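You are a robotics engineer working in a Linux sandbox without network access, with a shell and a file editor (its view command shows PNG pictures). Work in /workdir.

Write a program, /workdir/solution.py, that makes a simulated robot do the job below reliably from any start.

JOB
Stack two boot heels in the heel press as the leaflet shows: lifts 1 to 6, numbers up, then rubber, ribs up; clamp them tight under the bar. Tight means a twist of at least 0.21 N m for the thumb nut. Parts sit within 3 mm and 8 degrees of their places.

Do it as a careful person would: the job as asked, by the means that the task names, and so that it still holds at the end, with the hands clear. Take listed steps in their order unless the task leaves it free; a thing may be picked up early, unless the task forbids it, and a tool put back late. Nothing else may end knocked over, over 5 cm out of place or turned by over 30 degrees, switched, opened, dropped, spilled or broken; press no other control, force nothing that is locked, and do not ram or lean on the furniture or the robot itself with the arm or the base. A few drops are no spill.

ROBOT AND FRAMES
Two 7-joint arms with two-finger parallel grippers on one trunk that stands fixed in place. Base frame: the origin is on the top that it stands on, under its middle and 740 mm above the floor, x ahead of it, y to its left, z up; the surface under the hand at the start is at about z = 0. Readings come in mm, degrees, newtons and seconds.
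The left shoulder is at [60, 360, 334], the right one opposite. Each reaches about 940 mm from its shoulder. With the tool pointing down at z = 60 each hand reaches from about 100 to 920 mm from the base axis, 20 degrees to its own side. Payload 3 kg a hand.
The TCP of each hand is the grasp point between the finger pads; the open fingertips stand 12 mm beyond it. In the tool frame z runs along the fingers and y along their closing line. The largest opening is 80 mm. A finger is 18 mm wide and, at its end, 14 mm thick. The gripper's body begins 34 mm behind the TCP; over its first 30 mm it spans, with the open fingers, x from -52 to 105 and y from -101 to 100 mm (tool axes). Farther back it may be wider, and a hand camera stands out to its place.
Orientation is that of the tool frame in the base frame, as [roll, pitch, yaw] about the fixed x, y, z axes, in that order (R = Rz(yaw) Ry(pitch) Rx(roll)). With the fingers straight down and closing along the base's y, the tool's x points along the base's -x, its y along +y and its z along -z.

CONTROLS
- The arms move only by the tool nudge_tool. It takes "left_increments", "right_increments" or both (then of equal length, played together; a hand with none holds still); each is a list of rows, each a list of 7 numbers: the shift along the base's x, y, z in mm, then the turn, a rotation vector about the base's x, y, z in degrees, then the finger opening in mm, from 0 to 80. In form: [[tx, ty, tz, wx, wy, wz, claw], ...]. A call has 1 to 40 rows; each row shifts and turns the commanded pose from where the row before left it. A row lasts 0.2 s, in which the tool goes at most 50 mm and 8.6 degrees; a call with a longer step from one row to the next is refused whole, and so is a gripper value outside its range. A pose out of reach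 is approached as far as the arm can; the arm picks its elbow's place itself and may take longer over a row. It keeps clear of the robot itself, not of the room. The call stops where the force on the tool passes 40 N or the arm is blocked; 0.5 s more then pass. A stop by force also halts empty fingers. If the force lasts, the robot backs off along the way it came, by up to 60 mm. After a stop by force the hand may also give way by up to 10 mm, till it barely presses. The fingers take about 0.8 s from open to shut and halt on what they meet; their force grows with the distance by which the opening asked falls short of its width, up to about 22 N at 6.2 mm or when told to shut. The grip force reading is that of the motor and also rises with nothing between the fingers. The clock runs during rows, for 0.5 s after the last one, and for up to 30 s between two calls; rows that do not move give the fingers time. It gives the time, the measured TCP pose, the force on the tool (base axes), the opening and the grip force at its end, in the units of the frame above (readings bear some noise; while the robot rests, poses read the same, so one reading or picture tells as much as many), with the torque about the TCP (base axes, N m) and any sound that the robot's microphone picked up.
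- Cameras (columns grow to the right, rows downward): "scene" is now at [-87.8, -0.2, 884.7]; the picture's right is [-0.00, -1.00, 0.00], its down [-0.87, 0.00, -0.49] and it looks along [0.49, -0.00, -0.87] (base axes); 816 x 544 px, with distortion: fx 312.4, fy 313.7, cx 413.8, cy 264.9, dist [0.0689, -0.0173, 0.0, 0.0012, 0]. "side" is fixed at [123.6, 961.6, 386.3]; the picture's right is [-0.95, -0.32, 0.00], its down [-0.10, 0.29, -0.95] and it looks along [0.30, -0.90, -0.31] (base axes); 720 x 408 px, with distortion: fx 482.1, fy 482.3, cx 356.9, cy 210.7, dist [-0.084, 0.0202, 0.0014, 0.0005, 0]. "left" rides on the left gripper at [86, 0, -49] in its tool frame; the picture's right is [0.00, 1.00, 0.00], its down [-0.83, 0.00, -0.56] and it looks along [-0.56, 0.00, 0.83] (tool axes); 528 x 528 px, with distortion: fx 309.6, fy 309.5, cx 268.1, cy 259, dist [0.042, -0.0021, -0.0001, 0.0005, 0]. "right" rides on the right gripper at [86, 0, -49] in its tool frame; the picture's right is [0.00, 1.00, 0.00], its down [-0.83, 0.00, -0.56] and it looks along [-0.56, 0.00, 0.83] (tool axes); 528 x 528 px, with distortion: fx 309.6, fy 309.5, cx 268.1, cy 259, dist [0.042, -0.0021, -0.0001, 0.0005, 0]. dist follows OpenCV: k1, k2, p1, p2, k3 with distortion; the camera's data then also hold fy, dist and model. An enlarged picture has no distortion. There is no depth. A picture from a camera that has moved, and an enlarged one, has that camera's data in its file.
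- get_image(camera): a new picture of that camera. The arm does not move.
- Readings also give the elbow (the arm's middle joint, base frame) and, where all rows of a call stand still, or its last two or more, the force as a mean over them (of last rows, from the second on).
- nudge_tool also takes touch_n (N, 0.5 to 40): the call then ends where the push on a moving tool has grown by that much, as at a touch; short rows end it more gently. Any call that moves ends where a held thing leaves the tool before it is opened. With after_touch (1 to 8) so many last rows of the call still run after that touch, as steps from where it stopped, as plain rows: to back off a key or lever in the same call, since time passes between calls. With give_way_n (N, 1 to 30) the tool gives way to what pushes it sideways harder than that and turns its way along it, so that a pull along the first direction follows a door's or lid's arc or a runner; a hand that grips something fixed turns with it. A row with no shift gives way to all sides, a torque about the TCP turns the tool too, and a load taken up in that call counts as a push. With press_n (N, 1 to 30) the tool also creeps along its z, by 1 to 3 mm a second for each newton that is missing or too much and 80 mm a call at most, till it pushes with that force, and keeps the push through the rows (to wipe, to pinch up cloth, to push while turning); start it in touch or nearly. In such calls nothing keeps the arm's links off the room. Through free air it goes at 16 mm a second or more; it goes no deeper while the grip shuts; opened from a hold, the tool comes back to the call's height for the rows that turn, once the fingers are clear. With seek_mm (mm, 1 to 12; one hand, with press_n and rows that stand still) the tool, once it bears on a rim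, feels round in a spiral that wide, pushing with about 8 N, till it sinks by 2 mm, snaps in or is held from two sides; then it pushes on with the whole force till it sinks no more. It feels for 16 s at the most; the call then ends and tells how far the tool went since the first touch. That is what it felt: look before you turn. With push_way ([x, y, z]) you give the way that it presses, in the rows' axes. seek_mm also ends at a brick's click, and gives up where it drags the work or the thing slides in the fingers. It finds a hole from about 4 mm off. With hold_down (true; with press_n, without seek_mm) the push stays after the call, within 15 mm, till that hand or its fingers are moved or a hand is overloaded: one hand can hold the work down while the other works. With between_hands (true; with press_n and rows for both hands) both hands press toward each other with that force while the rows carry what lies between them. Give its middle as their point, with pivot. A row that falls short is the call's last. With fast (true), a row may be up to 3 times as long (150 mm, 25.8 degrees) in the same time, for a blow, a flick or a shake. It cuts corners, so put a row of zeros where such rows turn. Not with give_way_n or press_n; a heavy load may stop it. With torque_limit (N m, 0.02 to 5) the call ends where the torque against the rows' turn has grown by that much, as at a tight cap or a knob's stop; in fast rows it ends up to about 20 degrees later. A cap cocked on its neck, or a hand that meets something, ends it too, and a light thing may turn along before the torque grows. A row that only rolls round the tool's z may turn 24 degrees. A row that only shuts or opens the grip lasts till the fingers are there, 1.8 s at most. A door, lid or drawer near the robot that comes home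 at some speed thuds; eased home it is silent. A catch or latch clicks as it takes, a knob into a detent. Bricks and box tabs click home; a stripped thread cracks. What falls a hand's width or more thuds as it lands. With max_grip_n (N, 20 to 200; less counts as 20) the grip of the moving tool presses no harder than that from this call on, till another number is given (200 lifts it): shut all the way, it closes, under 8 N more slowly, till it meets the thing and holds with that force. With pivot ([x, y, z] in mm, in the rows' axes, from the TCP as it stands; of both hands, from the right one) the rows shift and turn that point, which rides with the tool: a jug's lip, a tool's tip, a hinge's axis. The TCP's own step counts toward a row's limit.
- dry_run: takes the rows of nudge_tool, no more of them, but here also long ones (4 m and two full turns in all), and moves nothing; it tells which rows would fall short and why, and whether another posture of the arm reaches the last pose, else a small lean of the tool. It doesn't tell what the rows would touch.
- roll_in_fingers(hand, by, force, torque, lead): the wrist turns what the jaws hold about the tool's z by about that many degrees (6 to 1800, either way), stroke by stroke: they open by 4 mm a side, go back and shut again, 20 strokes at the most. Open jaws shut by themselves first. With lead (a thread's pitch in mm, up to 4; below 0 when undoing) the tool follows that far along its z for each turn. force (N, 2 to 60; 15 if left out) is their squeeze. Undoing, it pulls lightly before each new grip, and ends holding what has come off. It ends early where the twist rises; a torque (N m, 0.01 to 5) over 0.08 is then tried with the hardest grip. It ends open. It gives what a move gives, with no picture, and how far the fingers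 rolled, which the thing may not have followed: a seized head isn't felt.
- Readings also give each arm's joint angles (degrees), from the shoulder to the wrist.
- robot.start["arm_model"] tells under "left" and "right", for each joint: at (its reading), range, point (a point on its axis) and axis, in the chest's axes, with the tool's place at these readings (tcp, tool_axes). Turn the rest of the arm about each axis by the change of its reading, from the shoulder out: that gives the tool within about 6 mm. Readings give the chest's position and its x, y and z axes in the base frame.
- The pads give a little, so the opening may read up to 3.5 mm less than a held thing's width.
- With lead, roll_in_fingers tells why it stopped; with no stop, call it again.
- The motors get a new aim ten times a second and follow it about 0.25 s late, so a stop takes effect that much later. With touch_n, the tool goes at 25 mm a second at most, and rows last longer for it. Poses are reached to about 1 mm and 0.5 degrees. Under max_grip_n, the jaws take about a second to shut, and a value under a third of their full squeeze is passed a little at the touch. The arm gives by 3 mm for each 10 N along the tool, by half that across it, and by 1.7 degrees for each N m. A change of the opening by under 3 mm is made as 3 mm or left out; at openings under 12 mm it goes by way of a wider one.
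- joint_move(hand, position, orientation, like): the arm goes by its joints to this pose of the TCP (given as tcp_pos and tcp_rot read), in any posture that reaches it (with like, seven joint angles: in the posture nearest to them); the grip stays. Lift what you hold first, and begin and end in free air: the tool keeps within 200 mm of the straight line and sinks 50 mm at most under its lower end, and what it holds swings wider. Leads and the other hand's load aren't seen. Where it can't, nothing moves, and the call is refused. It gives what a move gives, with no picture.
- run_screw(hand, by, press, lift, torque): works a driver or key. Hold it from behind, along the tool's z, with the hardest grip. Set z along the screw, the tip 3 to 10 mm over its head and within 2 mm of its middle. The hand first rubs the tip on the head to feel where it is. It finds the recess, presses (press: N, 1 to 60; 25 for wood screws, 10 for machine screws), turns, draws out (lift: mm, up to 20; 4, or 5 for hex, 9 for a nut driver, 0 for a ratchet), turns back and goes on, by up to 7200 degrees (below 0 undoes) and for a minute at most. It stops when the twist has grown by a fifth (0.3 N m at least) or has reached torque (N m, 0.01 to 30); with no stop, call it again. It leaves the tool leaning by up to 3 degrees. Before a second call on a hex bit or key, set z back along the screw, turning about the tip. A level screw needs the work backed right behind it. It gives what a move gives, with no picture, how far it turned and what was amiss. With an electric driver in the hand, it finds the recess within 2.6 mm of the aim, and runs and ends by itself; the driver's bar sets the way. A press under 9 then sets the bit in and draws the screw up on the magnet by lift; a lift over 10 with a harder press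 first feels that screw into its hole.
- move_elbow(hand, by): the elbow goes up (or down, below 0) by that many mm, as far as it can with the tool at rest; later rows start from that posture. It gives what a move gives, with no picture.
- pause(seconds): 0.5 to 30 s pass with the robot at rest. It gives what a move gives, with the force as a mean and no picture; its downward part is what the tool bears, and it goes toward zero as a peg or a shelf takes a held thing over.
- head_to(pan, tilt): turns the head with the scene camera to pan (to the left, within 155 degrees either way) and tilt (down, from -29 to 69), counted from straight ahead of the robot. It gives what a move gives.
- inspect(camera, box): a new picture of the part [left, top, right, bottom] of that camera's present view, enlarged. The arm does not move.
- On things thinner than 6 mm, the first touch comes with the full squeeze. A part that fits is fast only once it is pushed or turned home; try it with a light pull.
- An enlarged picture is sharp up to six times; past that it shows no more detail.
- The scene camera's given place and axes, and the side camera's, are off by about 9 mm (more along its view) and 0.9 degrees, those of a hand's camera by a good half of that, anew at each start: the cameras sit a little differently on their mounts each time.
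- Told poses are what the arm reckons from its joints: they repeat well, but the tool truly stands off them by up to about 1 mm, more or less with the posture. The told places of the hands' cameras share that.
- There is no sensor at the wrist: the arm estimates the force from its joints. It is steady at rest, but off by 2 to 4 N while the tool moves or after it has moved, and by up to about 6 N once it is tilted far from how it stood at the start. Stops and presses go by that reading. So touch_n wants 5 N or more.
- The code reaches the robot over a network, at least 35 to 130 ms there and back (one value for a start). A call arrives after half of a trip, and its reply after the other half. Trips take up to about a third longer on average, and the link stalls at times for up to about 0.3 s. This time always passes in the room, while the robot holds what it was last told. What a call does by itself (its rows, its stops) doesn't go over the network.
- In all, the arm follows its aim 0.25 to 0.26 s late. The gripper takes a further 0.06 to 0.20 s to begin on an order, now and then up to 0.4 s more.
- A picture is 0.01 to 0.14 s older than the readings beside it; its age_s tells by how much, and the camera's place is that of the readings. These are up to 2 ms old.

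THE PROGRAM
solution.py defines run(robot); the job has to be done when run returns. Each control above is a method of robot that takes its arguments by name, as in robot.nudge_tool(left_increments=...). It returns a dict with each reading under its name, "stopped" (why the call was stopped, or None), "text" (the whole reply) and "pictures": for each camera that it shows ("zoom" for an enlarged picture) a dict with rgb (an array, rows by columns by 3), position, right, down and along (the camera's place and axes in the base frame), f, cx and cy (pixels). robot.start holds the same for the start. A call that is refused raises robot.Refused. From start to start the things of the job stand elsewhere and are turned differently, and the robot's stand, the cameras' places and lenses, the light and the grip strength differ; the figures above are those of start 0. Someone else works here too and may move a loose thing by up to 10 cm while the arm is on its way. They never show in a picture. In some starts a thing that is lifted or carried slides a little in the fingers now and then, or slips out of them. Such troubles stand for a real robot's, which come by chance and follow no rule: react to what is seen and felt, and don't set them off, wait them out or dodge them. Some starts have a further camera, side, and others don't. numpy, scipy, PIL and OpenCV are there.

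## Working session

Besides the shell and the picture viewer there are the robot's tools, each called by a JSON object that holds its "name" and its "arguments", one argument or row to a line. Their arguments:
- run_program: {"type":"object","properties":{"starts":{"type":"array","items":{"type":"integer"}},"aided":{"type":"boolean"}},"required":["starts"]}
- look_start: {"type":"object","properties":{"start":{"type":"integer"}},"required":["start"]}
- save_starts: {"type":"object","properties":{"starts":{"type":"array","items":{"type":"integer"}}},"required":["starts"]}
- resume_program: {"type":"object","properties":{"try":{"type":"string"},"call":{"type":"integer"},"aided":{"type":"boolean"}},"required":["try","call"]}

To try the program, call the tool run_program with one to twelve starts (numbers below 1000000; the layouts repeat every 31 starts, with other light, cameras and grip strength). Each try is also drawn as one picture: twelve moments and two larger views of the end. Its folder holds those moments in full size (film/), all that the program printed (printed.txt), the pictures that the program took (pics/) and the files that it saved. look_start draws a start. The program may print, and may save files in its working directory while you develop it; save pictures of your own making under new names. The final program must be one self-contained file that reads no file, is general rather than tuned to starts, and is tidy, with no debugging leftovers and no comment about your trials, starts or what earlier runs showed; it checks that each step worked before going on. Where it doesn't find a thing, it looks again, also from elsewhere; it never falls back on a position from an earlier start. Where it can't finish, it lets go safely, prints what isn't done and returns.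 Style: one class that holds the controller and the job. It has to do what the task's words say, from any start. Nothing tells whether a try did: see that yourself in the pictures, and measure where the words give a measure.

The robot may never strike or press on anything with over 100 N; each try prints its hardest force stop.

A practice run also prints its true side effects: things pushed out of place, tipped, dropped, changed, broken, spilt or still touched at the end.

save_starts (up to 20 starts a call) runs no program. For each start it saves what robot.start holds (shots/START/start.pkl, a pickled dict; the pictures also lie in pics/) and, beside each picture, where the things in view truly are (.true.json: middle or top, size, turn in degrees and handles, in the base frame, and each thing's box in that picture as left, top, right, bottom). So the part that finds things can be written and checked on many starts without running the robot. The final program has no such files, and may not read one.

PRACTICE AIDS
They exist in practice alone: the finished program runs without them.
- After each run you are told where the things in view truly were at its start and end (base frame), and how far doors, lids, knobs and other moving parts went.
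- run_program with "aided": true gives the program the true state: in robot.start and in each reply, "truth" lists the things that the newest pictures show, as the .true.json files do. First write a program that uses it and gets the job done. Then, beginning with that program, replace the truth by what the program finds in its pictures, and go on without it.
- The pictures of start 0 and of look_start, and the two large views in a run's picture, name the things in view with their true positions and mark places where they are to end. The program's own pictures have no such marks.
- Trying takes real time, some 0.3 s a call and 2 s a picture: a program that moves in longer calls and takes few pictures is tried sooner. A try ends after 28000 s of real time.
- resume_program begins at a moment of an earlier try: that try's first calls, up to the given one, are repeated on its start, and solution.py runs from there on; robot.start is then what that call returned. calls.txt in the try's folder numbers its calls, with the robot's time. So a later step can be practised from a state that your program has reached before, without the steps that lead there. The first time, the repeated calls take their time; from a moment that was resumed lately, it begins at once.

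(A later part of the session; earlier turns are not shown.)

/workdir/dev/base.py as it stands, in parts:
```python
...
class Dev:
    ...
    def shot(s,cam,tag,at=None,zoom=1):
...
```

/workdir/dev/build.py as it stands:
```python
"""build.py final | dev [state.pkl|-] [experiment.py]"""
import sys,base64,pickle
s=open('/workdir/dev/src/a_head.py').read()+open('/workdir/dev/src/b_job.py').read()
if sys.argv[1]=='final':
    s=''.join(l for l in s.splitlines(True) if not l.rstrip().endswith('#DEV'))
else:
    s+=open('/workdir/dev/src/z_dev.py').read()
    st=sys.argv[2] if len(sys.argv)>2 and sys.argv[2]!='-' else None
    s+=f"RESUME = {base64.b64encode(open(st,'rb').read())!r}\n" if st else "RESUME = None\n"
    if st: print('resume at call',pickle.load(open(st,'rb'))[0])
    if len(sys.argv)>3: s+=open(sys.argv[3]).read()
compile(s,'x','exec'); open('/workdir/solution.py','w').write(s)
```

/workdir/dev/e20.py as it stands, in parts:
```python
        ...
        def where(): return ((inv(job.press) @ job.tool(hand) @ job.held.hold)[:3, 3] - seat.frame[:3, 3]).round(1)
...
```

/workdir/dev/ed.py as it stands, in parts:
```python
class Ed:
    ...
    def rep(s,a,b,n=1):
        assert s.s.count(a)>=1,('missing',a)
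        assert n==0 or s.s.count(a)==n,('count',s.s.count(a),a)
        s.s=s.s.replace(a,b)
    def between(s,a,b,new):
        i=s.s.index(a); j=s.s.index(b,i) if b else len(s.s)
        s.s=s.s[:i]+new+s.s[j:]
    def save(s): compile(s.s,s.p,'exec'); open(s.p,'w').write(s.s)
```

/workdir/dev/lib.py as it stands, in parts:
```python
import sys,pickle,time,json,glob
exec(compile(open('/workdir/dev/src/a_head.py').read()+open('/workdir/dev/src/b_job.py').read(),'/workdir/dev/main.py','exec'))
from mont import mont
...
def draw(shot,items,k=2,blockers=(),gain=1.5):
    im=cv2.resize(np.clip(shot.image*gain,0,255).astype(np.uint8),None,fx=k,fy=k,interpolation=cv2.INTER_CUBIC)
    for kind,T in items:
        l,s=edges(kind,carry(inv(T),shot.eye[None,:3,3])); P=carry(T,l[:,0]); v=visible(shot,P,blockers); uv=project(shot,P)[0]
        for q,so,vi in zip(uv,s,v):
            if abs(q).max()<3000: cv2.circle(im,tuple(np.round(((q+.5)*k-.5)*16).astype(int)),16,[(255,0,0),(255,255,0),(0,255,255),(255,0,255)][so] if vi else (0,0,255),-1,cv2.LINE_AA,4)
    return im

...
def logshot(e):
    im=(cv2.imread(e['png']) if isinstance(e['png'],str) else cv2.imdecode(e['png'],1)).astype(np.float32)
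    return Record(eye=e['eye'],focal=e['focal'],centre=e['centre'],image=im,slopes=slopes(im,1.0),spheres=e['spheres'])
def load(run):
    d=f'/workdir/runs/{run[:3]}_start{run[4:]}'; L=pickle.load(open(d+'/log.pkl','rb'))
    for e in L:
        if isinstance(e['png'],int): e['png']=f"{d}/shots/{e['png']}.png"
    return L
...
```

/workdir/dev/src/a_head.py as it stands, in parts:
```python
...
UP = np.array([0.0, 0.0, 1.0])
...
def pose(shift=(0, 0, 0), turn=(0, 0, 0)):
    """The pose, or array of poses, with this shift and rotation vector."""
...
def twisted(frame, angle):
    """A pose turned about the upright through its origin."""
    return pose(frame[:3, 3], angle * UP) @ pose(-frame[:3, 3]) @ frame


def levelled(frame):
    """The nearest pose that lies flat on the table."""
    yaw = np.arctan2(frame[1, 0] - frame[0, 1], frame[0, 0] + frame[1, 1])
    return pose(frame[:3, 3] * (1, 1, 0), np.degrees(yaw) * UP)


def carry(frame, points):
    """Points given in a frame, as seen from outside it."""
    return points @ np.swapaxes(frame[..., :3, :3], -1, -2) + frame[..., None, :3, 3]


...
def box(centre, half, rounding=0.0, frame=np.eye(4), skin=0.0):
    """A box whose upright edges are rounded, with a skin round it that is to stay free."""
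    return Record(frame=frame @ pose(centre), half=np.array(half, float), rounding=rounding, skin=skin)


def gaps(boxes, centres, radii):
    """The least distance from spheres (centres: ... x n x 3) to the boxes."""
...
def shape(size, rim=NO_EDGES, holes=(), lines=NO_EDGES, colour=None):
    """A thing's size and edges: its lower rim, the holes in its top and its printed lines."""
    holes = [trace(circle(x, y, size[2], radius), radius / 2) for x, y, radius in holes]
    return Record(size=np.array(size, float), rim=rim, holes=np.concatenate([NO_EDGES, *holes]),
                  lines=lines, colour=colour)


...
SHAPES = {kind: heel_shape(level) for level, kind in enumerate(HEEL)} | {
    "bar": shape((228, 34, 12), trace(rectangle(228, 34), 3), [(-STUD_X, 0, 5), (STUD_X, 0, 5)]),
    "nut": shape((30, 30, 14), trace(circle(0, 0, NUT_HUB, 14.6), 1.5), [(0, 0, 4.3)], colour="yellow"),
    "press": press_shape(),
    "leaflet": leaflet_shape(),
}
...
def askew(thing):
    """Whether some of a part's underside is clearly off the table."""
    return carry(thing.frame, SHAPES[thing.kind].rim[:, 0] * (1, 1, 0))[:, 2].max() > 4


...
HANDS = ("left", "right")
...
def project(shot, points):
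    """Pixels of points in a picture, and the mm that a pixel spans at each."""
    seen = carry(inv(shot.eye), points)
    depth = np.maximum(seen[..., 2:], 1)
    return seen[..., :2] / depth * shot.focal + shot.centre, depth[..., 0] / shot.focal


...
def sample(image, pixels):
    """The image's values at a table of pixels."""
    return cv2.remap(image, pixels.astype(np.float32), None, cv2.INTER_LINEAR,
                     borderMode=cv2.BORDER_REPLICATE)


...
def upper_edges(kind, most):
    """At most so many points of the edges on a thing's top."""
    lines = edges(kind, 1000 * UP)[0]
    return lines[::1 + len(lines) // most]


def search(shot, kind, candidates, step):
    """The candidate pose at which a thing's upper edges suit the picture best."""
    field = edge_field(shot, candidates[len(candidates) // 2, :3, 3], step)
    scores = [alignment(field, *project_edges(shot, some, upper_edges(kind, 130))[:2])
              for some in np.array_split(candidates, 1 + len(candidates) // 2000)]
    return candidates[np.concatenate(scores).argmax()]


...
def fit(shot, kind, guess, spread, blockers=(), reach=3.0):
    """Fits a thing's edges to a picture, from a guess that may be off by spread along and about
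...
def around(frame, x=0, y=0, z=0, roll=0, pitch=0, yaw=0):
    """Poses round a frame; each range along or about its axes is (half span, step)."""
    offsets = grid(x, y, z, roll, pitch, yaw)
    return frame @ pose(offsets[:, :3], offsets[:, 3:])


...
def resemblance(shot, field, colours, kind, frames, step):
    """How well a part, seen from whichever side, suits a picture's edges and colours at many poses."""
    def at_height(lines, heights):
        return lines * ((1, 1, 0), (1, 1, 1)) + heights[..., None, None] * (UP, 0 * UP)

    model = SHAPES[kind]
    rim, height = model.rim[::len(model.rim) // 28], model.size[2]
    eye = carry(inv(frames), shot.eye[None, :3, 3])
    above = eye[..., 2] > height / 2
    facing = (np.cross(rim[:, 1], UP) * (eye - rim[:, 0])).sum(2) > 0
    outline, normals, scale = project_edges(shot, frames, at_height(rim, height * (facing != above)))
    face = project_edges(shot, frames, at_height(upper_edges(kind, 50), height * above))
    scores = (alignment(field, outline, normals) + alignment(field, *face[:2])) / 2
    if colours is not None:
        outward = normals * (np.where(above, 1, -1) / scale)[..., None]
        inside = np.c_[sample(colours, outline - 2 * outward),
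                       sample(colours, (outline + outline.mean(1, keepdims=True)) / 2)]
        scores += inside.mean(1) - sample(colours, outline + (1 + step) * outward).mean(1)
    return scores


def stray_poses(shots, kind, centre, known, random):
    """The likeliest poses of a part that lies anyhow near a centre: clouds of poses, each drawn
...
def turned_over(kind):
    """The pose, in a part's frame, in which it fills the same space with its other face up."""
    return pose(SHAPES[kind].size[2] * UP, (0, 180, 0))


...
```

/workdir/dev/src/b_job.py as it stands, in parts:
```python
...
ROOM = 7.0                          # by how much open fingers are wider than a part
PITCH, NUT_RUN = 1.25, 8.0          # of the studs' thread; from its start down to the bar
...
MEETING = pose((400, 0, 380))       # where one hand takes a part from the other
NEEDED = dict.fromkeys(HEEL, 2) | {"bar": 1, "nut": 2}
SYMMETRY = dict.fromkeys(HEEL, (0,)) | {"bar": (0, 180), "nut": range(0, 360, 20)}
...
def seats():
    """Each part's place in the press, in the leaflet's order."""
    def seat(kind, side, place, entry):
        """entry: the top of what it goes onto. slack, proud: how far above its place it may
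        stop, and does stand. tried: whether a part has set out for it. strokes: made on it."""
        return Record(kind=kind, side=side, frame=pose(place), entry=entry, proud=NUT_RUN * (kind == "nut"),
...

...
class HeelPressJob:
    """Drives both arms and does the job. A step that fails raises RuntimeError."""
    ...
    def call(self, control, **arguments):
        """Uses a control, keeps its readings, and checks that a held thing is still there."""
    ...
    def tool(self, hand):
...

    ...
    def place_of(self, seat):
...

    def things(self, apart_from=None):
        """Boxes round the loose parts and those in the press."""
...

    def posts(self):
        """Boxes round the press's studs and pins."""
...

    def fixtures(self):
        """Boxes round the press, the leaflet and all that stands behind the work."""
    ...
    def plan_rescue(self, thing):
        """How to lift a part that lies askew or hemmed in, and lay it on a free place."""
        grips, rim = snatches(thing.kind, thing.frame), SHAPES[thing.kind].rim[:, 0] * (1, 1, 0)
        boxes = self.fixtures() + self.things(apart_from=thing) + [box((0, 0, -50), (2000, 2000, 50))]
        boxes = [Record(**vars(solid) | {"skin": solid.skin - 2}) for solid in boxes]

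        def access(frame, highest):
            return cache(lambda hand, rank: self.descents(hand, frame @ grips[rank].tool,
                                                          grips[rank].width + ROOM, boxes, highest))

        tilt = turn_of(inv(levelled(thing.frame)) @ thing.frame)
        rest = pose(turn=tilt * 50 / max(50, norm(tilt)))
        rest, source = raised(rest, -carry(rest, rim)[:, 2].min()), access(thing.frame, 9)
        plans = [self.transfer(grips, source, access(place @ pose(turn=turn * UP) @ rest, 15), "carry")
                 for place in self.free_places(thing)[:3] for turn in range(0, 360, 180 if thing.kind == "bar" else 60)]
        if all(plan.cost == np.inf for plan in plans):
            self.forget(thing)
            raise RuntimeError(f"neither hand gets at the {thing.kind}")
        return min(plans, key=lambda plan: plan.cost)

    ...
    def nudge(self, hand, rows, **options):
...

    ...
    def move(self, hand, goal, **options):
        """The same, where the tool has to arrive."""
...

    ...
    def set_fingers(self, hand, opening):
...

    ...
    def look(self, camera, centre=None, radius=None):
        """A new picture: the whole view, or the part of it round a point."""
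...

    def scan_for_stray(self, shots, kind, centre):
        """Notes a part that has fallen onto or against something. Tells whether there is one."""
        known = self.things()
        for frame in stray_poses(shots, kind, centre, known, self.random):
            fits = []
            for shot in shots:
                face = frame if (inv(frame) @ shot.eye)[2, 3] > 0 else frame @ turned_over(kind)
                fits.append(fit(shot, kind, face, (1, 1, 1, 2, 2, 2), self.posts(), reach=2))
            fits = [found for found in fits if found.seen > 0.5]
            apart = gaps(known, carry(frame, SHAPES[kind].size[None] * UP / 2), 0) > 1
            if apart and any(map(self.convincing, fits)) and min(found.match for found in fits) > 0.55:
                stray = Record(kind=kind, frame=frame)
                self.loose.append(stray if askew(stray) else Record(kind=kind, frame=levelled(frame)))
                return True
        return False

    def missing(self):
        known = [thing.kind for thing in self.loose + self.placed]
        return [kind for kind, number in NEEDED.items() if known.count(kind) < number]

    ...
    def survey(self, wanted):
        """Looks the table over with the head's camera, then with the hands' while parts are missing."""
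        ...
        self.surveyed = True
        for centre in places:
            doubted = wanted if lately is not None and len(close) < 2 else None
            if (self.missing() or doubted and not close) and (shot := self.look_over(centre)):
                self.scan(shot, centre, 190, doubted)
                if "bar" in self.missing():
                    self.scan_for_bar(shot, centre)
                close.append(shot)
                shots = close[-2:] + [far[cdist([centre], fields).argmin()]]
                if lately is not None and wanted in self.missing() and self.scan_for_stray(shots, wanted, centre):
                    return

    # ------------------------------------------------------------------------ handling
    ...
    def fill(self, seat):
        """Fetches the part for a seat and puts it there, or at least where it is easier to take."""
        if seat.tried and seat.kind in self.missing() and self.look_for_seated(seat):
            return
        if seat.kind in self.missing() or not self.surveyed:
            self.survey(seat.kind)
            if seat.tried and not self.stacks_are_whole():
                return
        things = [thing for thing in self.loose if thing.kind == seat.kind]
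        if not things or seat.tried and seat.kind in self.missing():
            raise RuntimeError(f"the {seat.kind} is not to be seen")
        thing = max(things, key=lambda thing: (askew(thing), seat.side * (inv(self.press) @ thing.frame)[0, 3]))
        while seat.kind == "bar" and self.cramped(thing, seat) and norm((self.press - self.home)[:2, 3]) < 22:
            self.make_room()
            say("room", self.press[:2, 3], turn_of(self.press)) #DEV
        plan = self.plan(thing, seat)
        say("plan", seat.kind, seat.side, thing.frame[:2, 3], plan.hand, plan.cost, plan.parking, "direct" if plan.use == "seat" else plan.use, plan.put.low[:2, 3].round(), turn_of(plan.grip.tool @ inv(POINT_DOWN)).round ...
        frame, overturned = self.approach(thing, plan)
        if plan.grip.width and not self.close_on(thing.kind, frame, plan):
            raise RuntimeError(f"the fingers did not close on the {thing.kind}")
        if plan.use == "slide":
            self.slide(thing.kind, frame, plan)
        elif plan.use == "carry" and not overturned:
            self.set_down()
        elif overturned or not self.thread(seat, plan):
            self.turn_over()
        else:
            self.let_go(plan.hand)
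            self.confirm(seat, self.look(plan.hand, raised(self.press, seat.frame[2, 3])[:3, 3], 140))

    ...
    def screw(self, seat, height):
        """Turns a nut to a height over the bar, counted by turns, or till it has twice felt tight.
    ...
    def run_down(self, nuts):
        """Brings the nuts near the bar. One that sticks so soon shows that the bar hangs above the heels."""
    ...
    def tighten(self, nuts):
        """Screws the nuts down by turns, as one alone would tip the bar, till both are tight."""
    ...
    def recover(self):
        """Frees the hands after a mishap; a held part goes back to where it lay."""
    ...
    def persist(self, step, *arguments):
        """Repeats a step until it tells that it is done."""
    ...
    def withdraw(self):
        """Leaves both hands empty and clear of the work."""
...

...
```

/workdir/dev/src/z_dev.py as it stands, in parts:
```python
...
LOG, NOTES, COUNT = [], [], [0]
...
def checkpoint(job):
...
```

View /tmp/m.png

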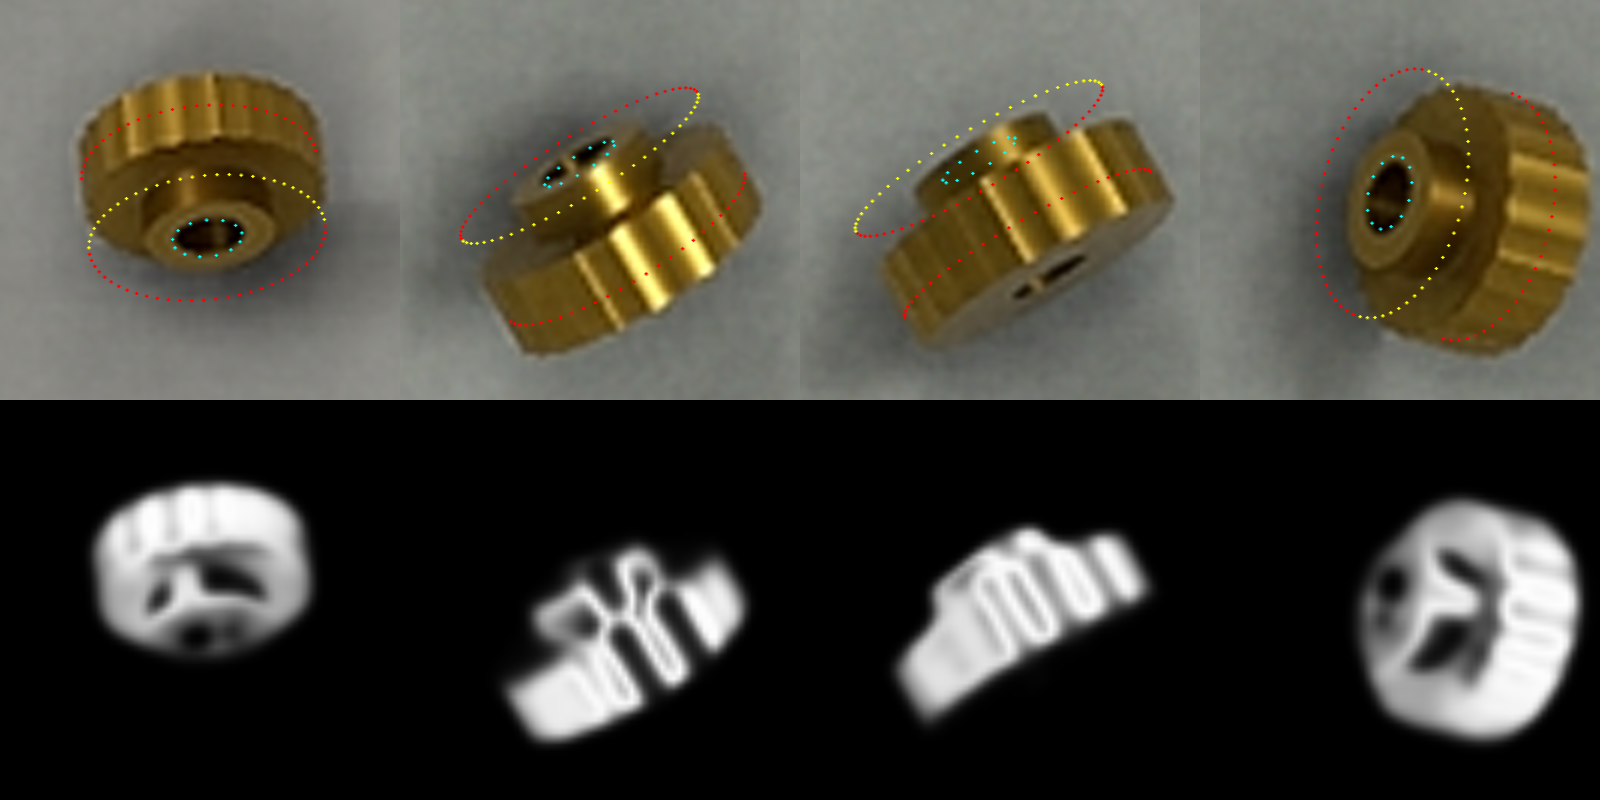

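```bash
cd /workdir/dev; cat > /tmp/fix.py <<'EOF'
import sys; sys.path.insert(0,'/workdir/dev')
from ed import Ed
e=Ed('a_head.py')
e.rep('''    def at_height(lines, heights):
        return lines * ((1, 1, 0), (1, 1, 1)) + heights[..., None, None] * (UP, 0 * UP)

    model = SHAPES[kind]
    rim, height = model.rim[::len(model.rim) // 28], model.size[2]
''','''    def on_face(lines, upper):
        return lines * ((1, 1, 0), (1, 1, 1)) + np.where(upper, height, floor)[..., None, None] * (UP, 0 * UP)

    model = SHAPES[kind]
    rim, height, floor = model.rim[::len(model.rim) // 28], model.size[2], model.rim[0, 0, 2]
''')
e.rep('''    above = eye[..., 2] > height / 2
''','''    above = eye[..., 2] > (floor + height) / 2
''')
e.rep("at_height(rim, height * (facing != above))","on_face(rim, facing != above)")
e.rep("at_height(upper_edges(kind, 50), height * above)","on_face(upper_edges(kind, 50), above)")
e.save()
e=Ed('b_job.py')
e.between('''    def scan_for_stray(self''','''    def missing(self''','''    def scan_for_stray(self, shots, kind, centre):
        """Notes a missing part that has fallen onto or against something, or stands on its rim."""
        model, supports = SHAPES[kind], self.fixtures() + [TABLE]
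        flip = turned_over(kind) @ pose(-model.rim[0, 0, 2] * UP)
        for frame in stray_poses(shots, kind, centre, self.things(), self.random):
            faces = [frame if (inv(frame) @ shot.eye)[2, 3] > 0 else frame @ flip for shot in shots]
            fits = [fit(shot, kind, face, (1, 1, 1, 2, 2, 2), self.posts(), reach=2) for shot, face in zip(shots, faces)]
            fits = [found for found in fits if found.seen > 0.5]
            apart = gaps(self.things(), carry(frame, model.size[None] * UP / 2), 0) > 1
            resting = gaps(self.things() + supports, carry(frame, model.rim[:, 0]), 0) < 9
            if (kind in self.missing() and apart and resting and any(map(self.convincing, fits))
                    and min(found.match for found in fits) > 0.55):
                stray = Record(kind=kind, frame=frame)
                self.loose.append(stray if askew(stray) else Record(kind=kind, frame=levelled(frame)))

''')
e.rep('''                shots = close[-2:] + [far[cdist([centre], fields).argmin()]]
                if lately is not None and wanted in self.missing() and self.scan_for_stray(shots, wanted, centre):
                    return
''','''                if lately is not None and wanted in self.missing():
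                    self.scan_for_stray(close[-2:] + [far[cdist([centre], fields).argmin()]], wanted, centre)
                    if any(map(askew, self.loose)):
                        return
''')
e.rep("self.things(apart_from=thing) + [box((0, 0, -50), (2000, 2000, 50))]","self.things(apart_from=thing) + [TABLE]")
e.rep('''NEEDED = dict''','''TABLE = box((0, 0, -50), (2000, 2000, 50))
NEEDED = dict''')
e.rep('''        if not things or seat.tried and seat.kind in self.missing():
''','''        if not things or seat.tried and seat.kind in self.missing() and not any(map(askew, things)):
''')
e.save()
EOF
python3 /tmp/fix.py; cat ed.py; sed -n 79,94p src/a_head.py; grep -n "def scan_for_stray" -A22 src/b_job.py | tail -8
cat > /tmp/w2.py <<'EOF'
import sys; sys.path.insert(0,'/workdir/dev')
from lib import *
import lib
L=load('057_100')
st=pickle.load(open('/workdir/runs/055_start100/state_03.pkl','rb'))[1]
ims=[]
for ids,c in (([34,33],(345,262,0)),([44,43],(469,288,0)),([34,35,33],(345,212,0)),([44,45,43],(310,292,0)),([35,33],(345,212,0))):
  for seed in range(2):
    job=HeelPressJob.__new__(HeelPressJob); job.__dict__.update(pickle.loads(pickle.dumps(st))); job.random=np.random.default_rng(seed)
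    for s in job.seats[1:]: s.filled=False
    job.loose.append(Record(kind='nut',frame=pose((491,297,0))))
    n=len(job.loose); S=[logshot(L[i]) for i in ids]
    lib.say=lambda *a: print('  ',*a)
    job.scan_for_stray(S,'nut',np.array(c,float))
    print(ids,[(carry(t.frame,9*UP[None]).round(1),t.frame[:3,2].round(2)) for t in job.loose[n:]])
    if len(job.loose)>n and seed==0:
        b=job.loose[-1].frame; s=S[0]
        p=project(s,carry(b,9*UP[None]))[0][0]*5; im=draw(s,[('nut',b)],k=5,gain=1); x,y=np.clip(p.astype(int),150,np.array(im.shape[1::-1])-150); ims.append(im[y-150:y+150,x-150:x+150])
cv2.imwrite('/tmp/m.png',np.hstack(ims)[...,::-1])
EOF
python3 /tmp/w2.py
```

```text
class Ed:
    def __init__(s,p): s.p='/workdir/dev/src/'+p; s.s=open(s.p).read()
    def rep(s,a,b,n=1):
        assert s.s.count(a)>=1,('missing',a)
        assert n==0 or s.s.count(a)==n,('count',s.s.count(a),a)
        s.s=s.s.replace(a,b)
    def between(s,a,b,new):
        i=s.s.index(a); j=s.s.index(b,i) if b else len(s.s)
        s.s=s.s[:i]+new+s.s[j:]
    def save(s): compile(s.s,s.p,'exec'); open(s.p,'w').write(s.s)
def box(centre, half, rounding=0.0, frame=np.eye(4), skin=0.0):
    """A box whose upright edges are rounded, with a skin round it that is to stay free."""
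    return Record(frame=frame @ pose(centre), half=np.array(half, float), rounding=rounding, skin=skin)


def gaps(boxes, centres, radii):
    """The least distance from spheres (centres: ... x n x 3) to the boxes."""
    least = np.full(centres.shape[:-2], np.inf)
    for solid in boxes:
        beyond = abs(carry(inv(solid.frame), centres)) - solid.half
        aside = norm(np.maximum(beyond[..., :2] + solid.rounding, 0), axis=-1) - solid.rounding
        distance = np.hypot(np.maximum(aside, 0), np.maximum(beyond[..., 2], 0)) - radii
        least = np.minimum(least, distance.min(-1) - solid.skin)
    return least


733-    def missing(self):
734-        known = [thing.kind for thing in self.loose + self.placed]
735-        return [kind for kind, number in NEEDED.items() if known.count(kind) < number]
736-
737-    def check_press(self):
738-        """Finds the press anew, from above."""
739-        shot = self.look_over(self.press[:3, 3], 300)
740-        return shot and (self.update_press(shot, span=120) or self.update_press(shot))
0
   stray nut 1.11@[384. 280.  13.] 1.01@[367. 271.  22.] 0.91@[493. 298.   5.] 0.82@[481. 294.  23.]
[34, 33] []
   stray nut 1.18@[386. 281.  17.] 1.17@[386. 281.  17.] 0.91@[493. 298.   6.] 0.85@[484. 295.  19.]
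[34, 33] [(array([[378.3, 276.7,  16.9]]), array([-0.86, -0.51, -0.  ]))]
   stray nut 1.17@[385. 280.  14.] 1.33@[490. 297.   3.] 0.97@[484. 301.  12.] 1.33@[490. 297.   3.]
[44, 43] []
   stray nut 1.15@[385. 280.  14.] 1.33@[490. 296.   3.] 0.92@[493. 296.  23.] 1.33@[490. 296.   3.]
[44, 43] []
   stray nut 1.22@[386. 281.  16.] 0.93@[378. 277.  34.] 1.09@[380. 277.  -2.] 0.60@[494. 298.   4.]
[34, 35, 33] [(array([[378.5, 276.7,  16.1]]), array([-0.86, -0.51, -0.02]))]
   stray nut 1.21@[386. 281.  16.] 0.94@[378. 276.  33.] 1.08@[384. 279.  -0.] 0.60@[493. 298.   6.]
[34, 35, 33] [(array([[378.4, 276.6,  15.8]]), array([-0.86, -0.51, -0.01]))]
   stray nut 1.19@[387. 281.  15.] 0.77@[373. 273.  42.] 1.08@[384. 280.   1.] 1.18@[387. 281.  15.]
[44, 45, 43] [(array([[378.9, 276.9,  14.7]]), array([-0.86, -0.5 ,  0.01]))]
   stray nut 1.19@[387. 282.  15.] 0.75@[373. 270.  41.] 1.18@[386. 282.  15.] 1.06@[384. 281.   1.]
[44, 45, 43] [(array([[378.9, 277.1,  14.6]]), array([-0.86, -0.52,  0.01]))]
   stray nut 1.35@[374. 273.  11.] 1.10@[356. 265.  40.] 1.23@[372. 272.  13.] 0.62@[464. 285.  49.]
[35, 33] [(array([[381.6, 278. ,  10.7]]), array([0.86, 0.51, 0.02]))]
   stray nut 1.24@[379. 276.   0.] 1.11@[363. 269.  52.] 1.29@[382. 280.  24.] 0.62@[464. 286.  49.]
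[35, 33] []
```

```bash
cd /workdir/dev; sed -i 's/^ims=\[\]/ims=[]\n_f=lib.fit\ndef ff(*a,**k):\n    r=_f(*a,**k); print("      ",r.frame[:3,3].round(),round(r.seen,2),round(r.match,2),round(r.holes,2)) if abs(r.frame[0,3]-383)<9 else 0; return r\nlib.fit=ff/' /tmp/w2.py; python3 /tmp/w2.py | head -32
```

```text
0
   stray nut 1.11@[384. 280.  13.] 1.01@[367. 271.  22.] 0.91@[493. 298.   5.] 0.82@[481. 294.  23.]
       [384. 280.  13.] 1.0 0.7 0.15
       [385. 280.  13.] 1.0 0.75 0.23
[34, 33] []
   stray nut 1.18@[386. 281.  17.] 1.17@[386. 281.  17.] 0.91@[493. 298.   6.] 0.85@[484. 295.  19.]
       [386. 282.  16.] 1.0 0.9 0.08
       [386. 281.  17.] 1.0 0.97 0.31
       [386. 282.  16.] 1.0 0.9 0.15
       [386. 281.  16.] 1.0 1.0 0.38
[34, 33] [(array([[378.3, 276.7,  16.9]]), array([-0.86, -0.51, -0.  ]))]
   stray nut 1.17@[385. 280.  14.] 1.33@[490. 297.   3.] 0.97@[484. 301.  12.] 1.33@[490. 297.   3.]
       [385. 280.  14.] 1.0 0.43 0.85
       [385. 280.  14.] 1.0 0.62 0.15
[44, 43] []
   stray nut 1.15@[385. 280.  14.] 1.33@[490. 296.   3.] 0.92@[493. 296.  23.] 1.33@[490. 296.   3.]
       [385. 279.  14.] 1.0 0.49 0.85
       [385. 280.  14.] 1.0 0.67 0.15
[44, 43] []
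   stray nut 1.22@[386. 281.  16.] 0.93@[378. 277.  34.] 1.09@[380. 277.  -2.] 0.60@[494. 298.   4.]
       [386. 282.  16.] 1.0 0.9 0.08
       [386. 281.  16.] 0.77 0.91 0.23
       [386. 281.  16.] 1.0 0.97 0.31
       [381. 277.  -1.] 1.0 0.41 0.38
       [380. 277.  -1.] 0.82 0.34 0.23
       [380. 277.  -2.] 1.0 0.57 0.15
       [379. 276.  35.] 1.0 0.52 0.31
       [378. 277.  34.] 0.61 0.81 0.15
       [377. 276.  34.] 1.0 0.69 0.15
[34, 35, 33] [(array([[378.5, 276.7,  16.1]]), array([-0.86, -0.51, -0.02]))]
   stray nut 1.21@[386. 281.  16.] 0.94@[378. 276.  33.] 1.08@[384. 279.  -0.] 0.60@[493. 298.   6.]
       [386. 282.  15.] 1.0 0.92 0.08
```

View /tmp/m.png

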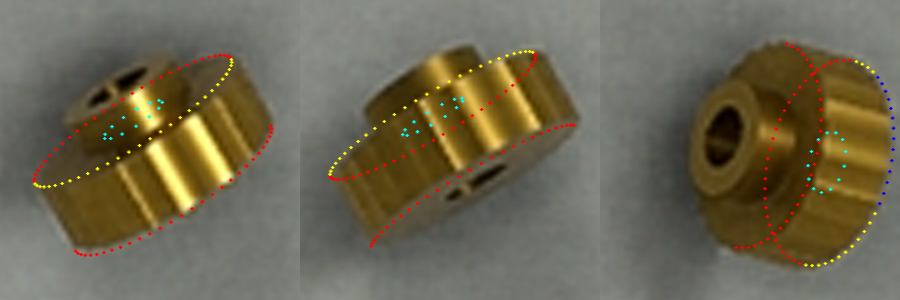

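```bash
cd /workdir/dev; cat > /tmp/mk.py <<'EOF'
import sys; sys.path.insert(0,'/workdir/dev')
from lib import *
n,st=pickle.load(open('/workdir/runs/055_start100/state_03.pkl','rb'))
for s in st['seats'][1:]: s.filled=False; s.proud=NUT_RUN; s.strokes=[]; s.tried=False
st['seats'][1].tried=True
st['loose'].append(Record(kind='nut',frame=pose((491,297,0))))
st['last_handled']=np.array([342.,264,0]); st['opening']={'left':80.,'right':0}; st['trying']=None
pickle.dump((80,st),open('/tmp/st.pkl','wb')); print(len(st['loose']), st['held'])
EOF
python3 /tmp/mk.py; cat > e25.py <<'EOF'
def EXPERIMENT(job):
    job.recover()
    for n in (2, 3): job.persist(job.build, n)
    job.withdraw()
EOF
python3 build.py dev /tmp/st.pkl e25.py; sed -n 78,82p ../runs/057_start100/calls.txt | cut -c1-120
```

```text
0
15 None
resume at call 80
78 151.3 s nudge_tool
79 154.1 s nudge_tool
80 155.8 s joint_move
81 157.1 s nudge_tool
82 162.9 s joint_move
```

{"name": "resume_program", "arguments": {
  "try": "057_start100",
  "call": 80
}}

```text
start 100: the program ran to its end; ended at 401 s after 110 calls; force stops 0; side effects: none; picture: runs/058_start100/film.png
truly, at the start (base frame, mm): heel press middle [239.0, 292.0, 44.0], turned -93.0 degrees; heel lift middle [459.0, 13.0, 4.0], turned -92.0 degrees; heel lift middle [220.0, 115.0, 4.0], turned -105.0 degrees; heel lift middle [352.0, 466.0, 4.0], turned -96.0 degrees; heel lift middle [185.0, 2.0, 4.0], turned -78.0 degrees; heel lift middle [438.0, 602.0, 4.0], turned -100.0 degrees; heel lift middle [319.0, 115.0, 4.0], turned -84.0 degrees; heel lift middle [256.0, 490.0, 4.0], turned -94.0 degrees; heel lift middle [473.0, 191.0, 4.0], turned -99.0 degrees; heel lift middle [340.0, 618.0, 4.0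], turned -86.0 degrees; heel lift middle [433.0, 466.0, 4.0], turned -84.0 degrees; heel lift middle [459.0, 107.0, 4.0], turned -88.0 degrees; rubber top piece middle [466.0, 366.0, 3.0], turned -94.0 degrees; rubber top piece middle [371.0, 37.0, 3.0], turned -127.0 degrees; clamp bar middle [346.0, 295.0, 6.0], turned -99.0 degrees; thumb nut middle [438.0, 279.0, 7.0], turned -95.0 degrees
truly, at the end (base frame, mm): heel press middle [239.0, 292.0, 44.0], turned -93.0 degrees; heel lift middle [156.0, 563.0, 4.0], turned -107.0 degrees; heel lift middle [459.0, 13.0, 4.0], turned -92.0 degrees; heel lift middle [220.0, 115.0, 4.0], turned -105.0 degrees; heel lift middle [352.0, 466.0, 4.0], turned -96.0 degrees; heel lift middle [185.0, 2.0, 4.0], turned -78.0 degrees; heel lift middle [438.0, 602.0, 4.0], turned -100.0 degrees; heel lift middle [319.0, 115.0, 4.0], turned -84.0 degrees; heel lift middle [256.0, 490.0, 4.0], turned -94.0 degrees; heel lift middle [473.0, 191.0, 4.0], turned -99.0 degrees; heel lift middle [340.0, 618.0, 4.0], turned -86.0 degrees; heel lift middle [433.0, 466.0, 4.0], turned -84.0 degrees; heel lift middle [459.0, 107.0, 4.0], turned -88.0 degrees; rubber top piece middle [466.0, 366.0, 3.0], turned -94.0 degrees; rubber top piece middle [371.0, 37.0, 3.0], turned -127.0 degrees; clamp bar middle [233.0, 291.0, 66.0], turned -93.0 degrees
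placed 3
calls 190 pictures 23 real 178 cpu 51 MB 346
```

```bash
cd /workdir/dev; grep -n "stray\|plan \|handover\|thread\|seated\|TROUBLE\|heard" ../runs/058_start100/notes.txt | cut -c1-170; python3 - <<'EOF'
import sys; sys.path.insert(0,'/workdir/dev')
from lib import *
L=load('057_111')
def phase(e):
    side,label,tw,place,press=e['label']; s=logshot(e)
    f=fit(s,'nut',search(s,'nut',around(place,(4,.5),(4,.5),(2,.5)),1),(1,1,1,0,0,0)).frame
    best=[]
    a=np.linspace(0,2*np.pi,720,endpoint=False)
    c=f[:3,3]; toward=np.arctan2(*(s.eye[:3,3]-c)[1::-1]); w=np.clip(-np.cos(a-toward)+0.3,0,None)
    ring=lambda r: sample(s.image,project(s,np.c_[c[0]+r*np.cos(a),c[1]+r*np.sin(a),np.full(720,c[2]+14)][None])[0])[0]
    v=sum(np.log(ring(r)[:,0]+5)-np.log(ring(r)[:,2]+5) for r in np.arange(13.5,15.6,.25))
    v=v-cv2.GaussianBlur(np.r_[v,v,v][None],None,25)[0,720:1440]
    sp=[(v*w*np.exp(-1j*n*a)).sum() for n in range(14,30)]
    return sp,f
P=[(e['label'],*phase(e)) for e in L if 'label' in e]
amp=np.mean([np.abs(p[1]) for p in P],0); n=14+amp.argmax(); print(n,amp.round())
for side in (1,-1):
    print([(l[1],round(float(l[2]),2),round(float(np.degrees(np.angle(sp[n-14]))/n),1)) for l,sp,f in P if l[0]==side])
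EOF
```

```text
141:[103] stray nut 1.14@[384. 280.  17.] 1.00@[371. 274.  15.] 1.05@[381. 277.  -1.] 0.69@[473. 293.  44.]
150:[103] plan nut 1 [384.39 280.24] left 1.22 0 carry [300.  66.] [ -1. 103.   2.] [2. 0.]
169:[115] plan nut 1 [300.86  61.56] right 0.60 0 direct [229. 194.] [0. 0. 0.] [0. 0.]
180:[124] handover 4.90 [ 33. -17.  -6. 152. 109.  70. -19.] [ 94. -70. -69. 156.  18.  26. -56.] [300.01  61.55]
204:[140] plan nut 1 [301.24  61.32] right 0.60 0 direct [229. 194.] [0. 0. 0.] [0. 0.]
228:[158] thread [ 0.51 -0.57  7.7 ] 0.93 0.00
234:[161] seated nut [ 0.55  0.59 -0.29] 1.00 0.92
235:[161] plan nut -1 [490.94 297.69] right 3.37 2 direct [238. 390.] [ 0. 30.  0.] [0. 0.]
265:[185] thread [ 0.68 -0.05  7.56] 0.91 0.00
271:[188] seated nut [0.01 0.23 0.28] 0.90 0.85
0
24 [  4.   6.   4.   7.   5.   9.   8.   7.  87. 188. 197. 101.   7.  21.   4.   9.]
[('first', 0.0, -7.0), (31, -0.03, -6.1), (28, -0.05, 6.6), (27, -0.04, 3.3), (34, -0.03, 6.9), (30, -0.04, 6.8), (37, 0.01, -0.7), (44, -0.02, -1.0), (24, 0.0, -7.4), (43, 0.03, 1.1), (39, 0.03, -4.5), (34, 0.11, -1.0), (36, -0.07, -2.2), (37, 0.0, -0.0), (24, 0.24, 0.5), (25, 0.27, 0.9), (36, -0.05, 1.0), (43, -0.04, 1.1), (25, 0.17, 1.3), (37, -0.09, 1.6), (23, 0.16, 1.8), (45, 0.07, 1.9), (25, 0.24, 2.3), (31, 0.08, 2.5), (36, -0.02, 2.8), (42, -0.1, 2.9), (25, 0.15, 3.1), (33, 0.11, 3.4), (31, 0.11, 3.6), (28, 0.1, 3.6), (31, 0.09, 3.9), ('roll 0.21 True', 0.0, 3.8), ('roll 0.25 True', 0.0, 4.1), ('roll 0.3 False', 0.0, 5.1), ('roll 1.0 False', 0.0, 5.5)]
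[('first', 0.0, 3.6), (25, 0.13, 7.5), (24, 0.09, 1.2), (31, 0.2, -1.7), (36, -0.04, 1.8), (43, 0.08, -4.7), (22, 0.02, 0.4), (44, 0.21, 2.8), (32, -0.04, 3.1), (29, 0.06, 3.6), (42, 0.26, 4.6), (26, 0.04, 4.8), (42, 0.09, 5.2), (33, 0.04, 6.1), (42, 0.41, 6.8), (38, -0.07, 7.1), (28, 0.08, 7.2), (38, -0.01, -7.2), (27, 0.13, -7.1), (39, -0.03, -6.9), (30, 0.1, -6.8), (38, -0.02, -6.6), (24, 0.12, -6.4), (36, 0.01, -6.3), (39, -0.01, -5.7), (37, -0.02, -5.6), (37, -0.02, -5.4), (34, 0.09, -5.2), (39, 0.0, -4.9), (36, 0.07, -4.9), (35, 0.03, -4.8), ('roll 0.21 True', 0.0, -4.0), ('roll 0.25 False', 0.0, -0.4), ('roll 0.3 False', 0.0, 1.1), ('roll 1.0 False', 0.0, 2.1)]
```

```bash
cd /workdir/dev; python3 - <<'EOF'
import pickle,glob,numpy as np,re
import sys; sys.path.insert(0,'/workdir/dev')
from lib import *
R={}
for f in sorted(glob.glob('/workdir/runs/0[3-5]*/log.pkl')):
    s=int(f.split('start')[1].split('/')[0])
    if s in R: continue
    try: L=pickle.load(open(f,'rb'))
    except Exception as e: continue
    v={h:[e['state'][h+'_grasp_force'] for e in L if e['state'][h+'_grasp_force']>10] for h in HANDS}
    if v['left'] or v['right']: R[s]=[round(float(np.median(x)),1) if x else None for x in v.values()]
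print(sorted(R.items(),key=lambda kv: min(x for x in kv[1] if x)))
EOF
awk -F'[][]' '$2>=876 && $2<=888' ../runs/055_start116/notes.txt | cut -c1-130
```

```text
0
[(100, [19.8, 19.9]), (111, [20.8, 21.0]), (33, [21.0, 20.9]), (75, [20.9, 20.9]), (116, [21.8, 21.9]), (39, [21.9, 21.9]), (0, [None, 21.9]), (119, [22.8, 23.0]), (44, [24.6, 25.0]), (42, [24.8, 24.9]), (99, [25.8, 25.9]), (5, [28.9, 29.0]), (102, [32.8, 32.8]), (43, [34.7, 34.9]), (19, [34.8, 35.0]), (94, [34.9, 34.8]), (35, [35.9, 36.0]), (10, [37.7, 37.8]), (45, [38.1, 37.8]), (109, [38.0, 37.9]), (15, [39.0, 38.9]), (113, [39.7, 40.0]), (34, [39.8, 40.0]), (66, [39.9, 40.0]), (118, [39.9, 39.9]), (46, [41.0, 40.8]), (55, [41.0, 40.9]), (115, [41.0, 40.9]), (17, [43.0, 42.8]), (61, [42.9, 43.0]), (114, [43.8, 43.9]), (12, [None, 44.1])]
[876]     nudge l t1507 [215.7  19.   88.3] q [ 49   4  15 160  -4  15  77]  F [-0.2  0.  -0.1] w 36.40 
[877]     nudge l t1508 [215.9  18.1 118.6] q [ 49  -2  17 161   2  21  72]  F [-1.1  1.9 -0.9] w 36.40 
[879]     nudge l t1510 [214.7  18.8 148.5] q [ 50  -8  17 161   5  27  70]  F [-0.8 -0.2 -0.9] w 36.40 
[881]     nudge l t1511 [215.2  18.3 108.1] q [ 48   0  17 161   0  19  74]  F [-0.5  1.3  0.7] w 36.40 
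[882]     nudge l t1513 [215.6  18.1  88.2] q [ 48   4  16 160  -5  15  77]  F [-1.8  1.5  0.2] w 36.40 
[883]     nudge l t1514 [215.6  18.1  88.3] q [ 48   4  16 160  -5  15  77]  F [-1.9  1.5  0.2] w 36.40 
[884]     nudge l t1516 [215.4  18.5  88. ] q [ 48   4  16 160  -5  16  77]  F [-0.5  3.1 -0.4] w 28.80 
[885]     nudge l t1517 [215.2  18.   88. ] q [ 46   4  18 160  -5  16  57]  F [-0.8  0.6  1.7] w 29.30 stopped in row 2 (left han
[886]     nudge l t1518 [215.2  18.   87.9] q [ 46   4  18 160  -5  16  57]  F [-0.7  0.3  1.2] w 36.30 
[887]     nudge l t1520 [215.3  18.2  87.9] q [ 50   4  14 160  -4  16 102]  F [-1.  -0.3  0.9] w 36.30 
[888]     nudge l t1521 [215.3  18.2  87.8] q [ 50   4  14 160  -4  16 102]  F [-0.6 -0.3  0.7] w 36.30 
```

```bash
cd /workdir/dev; cat > e26.py <<'EOF'
def EXPERIMENT(job):
    job.persist(job.prepare)
    job.seats = job.seats[-3:]
    job.survey("bar")
    for n in (1, 2, 3): job.persist(job.build, n)
    nuts = job.seats[-2:]
    job.run_down(nuts)
    job.tighten(nuts)
    checkpoint(job)
    stroke = job.stroke
    def probe(hand, angle, width):
        start = job.aim[hand]; upright = start[2, 2] < -0.99
        def torque(): return job.now[hand + "_wrist_torque"][2]
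        def snap(label, twist=0.0, back=True):
            if back: job.move(hand, start)
            place = job.place_of(seat); job.look(hand, place[:3, 3] + 14 * UP, 28)
            LOG[-1]["label"] = (seat.side, label, twist, place, job.press.copy())
        def turn(step, n):
            job.set_fingers(hand, 0)
            r = job.nudge(hand, [(0, 0, 0, 0, 0, -step)] * n, **({"fast": True} if step > 8.6 and not upright else {}))
            job.aim[hand] = job.tool(hand) if r["stopped"] else twisted(start, -step * n); t = torque()
            job.set_fingers(hand, width + ROOM); snap(f"{step}x{n}" + "!" * bool(r["stopped"]), t - torque())
        try:
            snap("first")
            for step, n in [(7.5, 6)] * 4 + [(15, 3)] * 4 + [(7.5, 6)] * 2 + [(22.5, 2)] * 4 + [(2, 22)] * 3: turn(step, n)
            if upright:
                for tq in (1.0, 1.0, 1.0):
                    r = job.call("roll_in_fingers", hand=hand, by=90, force=22, torque=tq, lead=1.25); job.aim[hand] = job.tool(hand)
                    snap(f"roll")
            for rep in range(3):
                job.move(hand, twisted(start, -50)); snap("open", torque(), False); job.set_fingers(hand, 0); snap("shut", torque(), False)
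                for a in range(45, -1, -5): job.move(hand, twisted(start, -a), settle=0); snap(f"L{a}", torque(), False)
                for a in range(3, 61, 3): job.move(hand, twisted(start, -a), settle=0); snap(f"T{a}", torque(), False)
                job.set_fingers(hand, width + ROOM); snap("open", torque(), False)
        except (RuntimeError, job.robot.Refused) as e:
            print(e); job.set_fingers(hand, width + ROOM)
        return Record(twist=0, slid=False)
    job.stroke = probe
    for seat in nuts: job.screw(seat, seat.proud - 0.01)
    job.withdraw()
EOF
python3 build.py dev - e26.py
```

```text
(no output)
```

{"name": "run_program", "arguments": {
  "starts": [111,100],
  "aided": true
}}

```text
start 111: the program ran to its end; ended at 1156 s after 797 calls; force stops 0; side effects: none; picture: runs/059_start111/film.png
truly, at the start (base frame, mm): heel press middle [223.0, 91.0, 44.0], turned -93.0 degrees; heel lift middle [245.0, 374.0, 4.0], turned -76.0 degrees; heel lift middle [463.0, -208.0, 4.0], turned -69.0 degrees; heel lift middle [247.0, -90.0, 4.0], turned -81.0 degrees; heel lift middle [334.0, 285.0, 4.0], turned -98.0 degrees; heel lift middle [229.0, -199.0, 4.0], turned -89.0 degrees; heel lift middle [461.0, 365.0, 4.0], turned -88.0 degrees; heel lift middle [334.0, -47.0, 4.0], turned -98.0 degrees; heel lift middle [212.0, 264.0, 4.0], turned -72.0 degrees; heel lift middle [423.0, 9.0, 4.0], turned -111.0 degrees; heel lift middle [376.0, 367.0, 4.0], turned -109.0 degrees; heel lift middle [486.0, 284.0, 4.0], turned -55.0 degrees; heel lift middle [438.0, -88.0, 4.0], turned -95.0 degrees; rubber top piece middle [474.0, 184.0, 3.0], turned -67.0 degrees; rubber top piece middle [381.0, -201.0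, 3.0], turned -73.0 degrees; clamp bar middle [344.0, 115.0, 6.0], turned -94.0 degrees
truly, at the end (base frame, mm): heel press middle [207.0, 76.0, 44.0], turned -98.0 degrees; heel lift middle [245.0, 374.0, 4.0], turned -76.0 degrees; heel lift middle [463.0, -208.0, 4.0], turned -69.0 degrees; heel lift middle [247.0, -90.0, 4.0], turned -81.0 degrees; heel lift middle [334.0, 285.0, 4.0], turned -98.0 degrees; heel lift middle [229.0, -199.0, 4.0], turned -89.0 degrees; heel lift middle [461.0, 365.0, 4.0], turned -88.0 degrees; heel lift middle [334.0, -47.0, 4.0], turned -98.0 degrees; heel lift middle [212.0, 264.0, 4.0], turned -72.0 degrees; heel lift middle [423.0, 9.0, 4.0], turned -111.0 degrees; heel lift middle [376.0, 367.0, 4.0], turned -109.0 degrees; heel lift middle [486.0, 284.0, 4.0], turned -55.0 degrees; heel lift middle [438.0, -88.0, 4.0], turned -95.0 degrees; rubber top piece middle [474.0, 184.0, 3.0], turned -67.0 degrees; rubber top piece middle [381.0, -201.0, 3.0], turned -73.0 degrees; clamp bar middle [201.0, 77.0, 67.0], turned -98.0 degrees
Traceback (most recent call last):
  File "solution.py", line 1856, in run
    (EXPERIMENT or HeelPressJob.run)(job)
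    ~~~~~~~~~~~~~~~~~~~~~~~~~~~~~~~~^^^^^
  File "solution.py", line 1903, in EXPERIMENT
    for seat in nuts: job.screw(seat, seat.proud - 0.01)
                      ~~~~~~~~~^^^^^^^^^^^^^^^^^^^^^^^^^
  File "solution.py", line 1672, in screw
    start = pose(self.nut_offset(hand, seat, start)) @ start
                 ~~~~~~~~~~~~~~~^^^^^^^^^^^^^^^^^^^
  File "solution.py", line 1629, in nut_offset
    raise RuntimeError("the nut is not on its stud")
RuntimeError: the nut is not on its stud

calls 797 pictures 191 real 857 cpu 71 MB 244

start 100: the program ran to its end; ended at 2143 s after 1547 calls; force stops 0; side effects: none; picture: runs/059_start100/film.png
truly, at the start (base frame, mm): heel press middle [239.0, 292.0, 44.0], turned -93.0 degrees; heel lift middle [459.0, 13.0, 4.0], turned -92.0 degrees; heel lift middle [220.0, 115.0, 4.0], turned -105.0 degrees; heel lift middle [352.0, 466.0, 4.0], turned -96.0 degrees; heel lift middle [185.0, 2.0, 4.0], turned -78.0 degrees; heel lift middle [438.0, 602.0, 4.0], turned -100.0 degrees; heel lift middle [319.0, 115.0, 4.0], turned -84.0 degrees; heel lift middle [256.0, 490.0, 4.0], turned -94.0 degrees; heel lift middle [473.0, 191.0, 4.0], turned -99.0 degrees; heel lift middle [340.0, 618.0, 4.0], turned -86.0 degrees; heel lift middle [433.0, 466.0, 4.0], turned -84.0 degrees; heel lift middle [459.0, 107.0, 4.0], turned -88.0 degrees; rubber top piece middle [466.0, 366.0, 3.0], turned -94.0 degrees; rubber top piece middle [371.0, 37.0, 3.0], turned -127.0 degrees; clamp bar middle [346.0, 295.0, 6.0], turned -99.0 degrees; thumb nut middle [438.0, 279.0, 7.0], turned -95.0 degrees
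truly, at the end (base frame, mm): heel press middle [241.0, 294.0, 44.0], turned -96.0 degrees; heel lift middle [459.0, 13.0, 4.0], turned -92.0 degrees; heel lift middle [220.0, 115.0, 4.0], turned -105.0 degrees; heel lift middle [352.0, 466.0, 4.0], turned -96.0 degrees; heel lift middle [185.0, 2.0, 4.0], turned -78.0 degrees; heel lift middle [438.0, 602.0, 4.0], turned -100.0 degrees; heel lift middle [319.0, 115.0, 4.0], turned -84.0 degrees; heel lift middle [256.0, 490.0, 4.0], turned -94.0 degrees; heel lift middle [473.0, 191.0, 4.0], turned -99.0 degrees; heel lift middle [340.0, 618.0, 4.0], turned -86.0 degrees; heel lift middle [433.0, 466.0, 4.0], turned -84.0 degrees; heel lift middle [459.0, 107.0, 4.0], turned -88.0 degrees; rubber top piece middle [466.0, 366.0, 3.0], turned -94.0 degrees; rubber top piece middle [371.0, 37.0, 3.0], turned -127.0 degrees; clamp bar middle [234.0, 295.0, 67.0], turned -95.0 degrees; thumb nut middle [225.0, 197.0, 80.0], turned 16.0 degrees
placed 3
calls 1547 pictures 342 real 1542 cpu 93 MB 263
```

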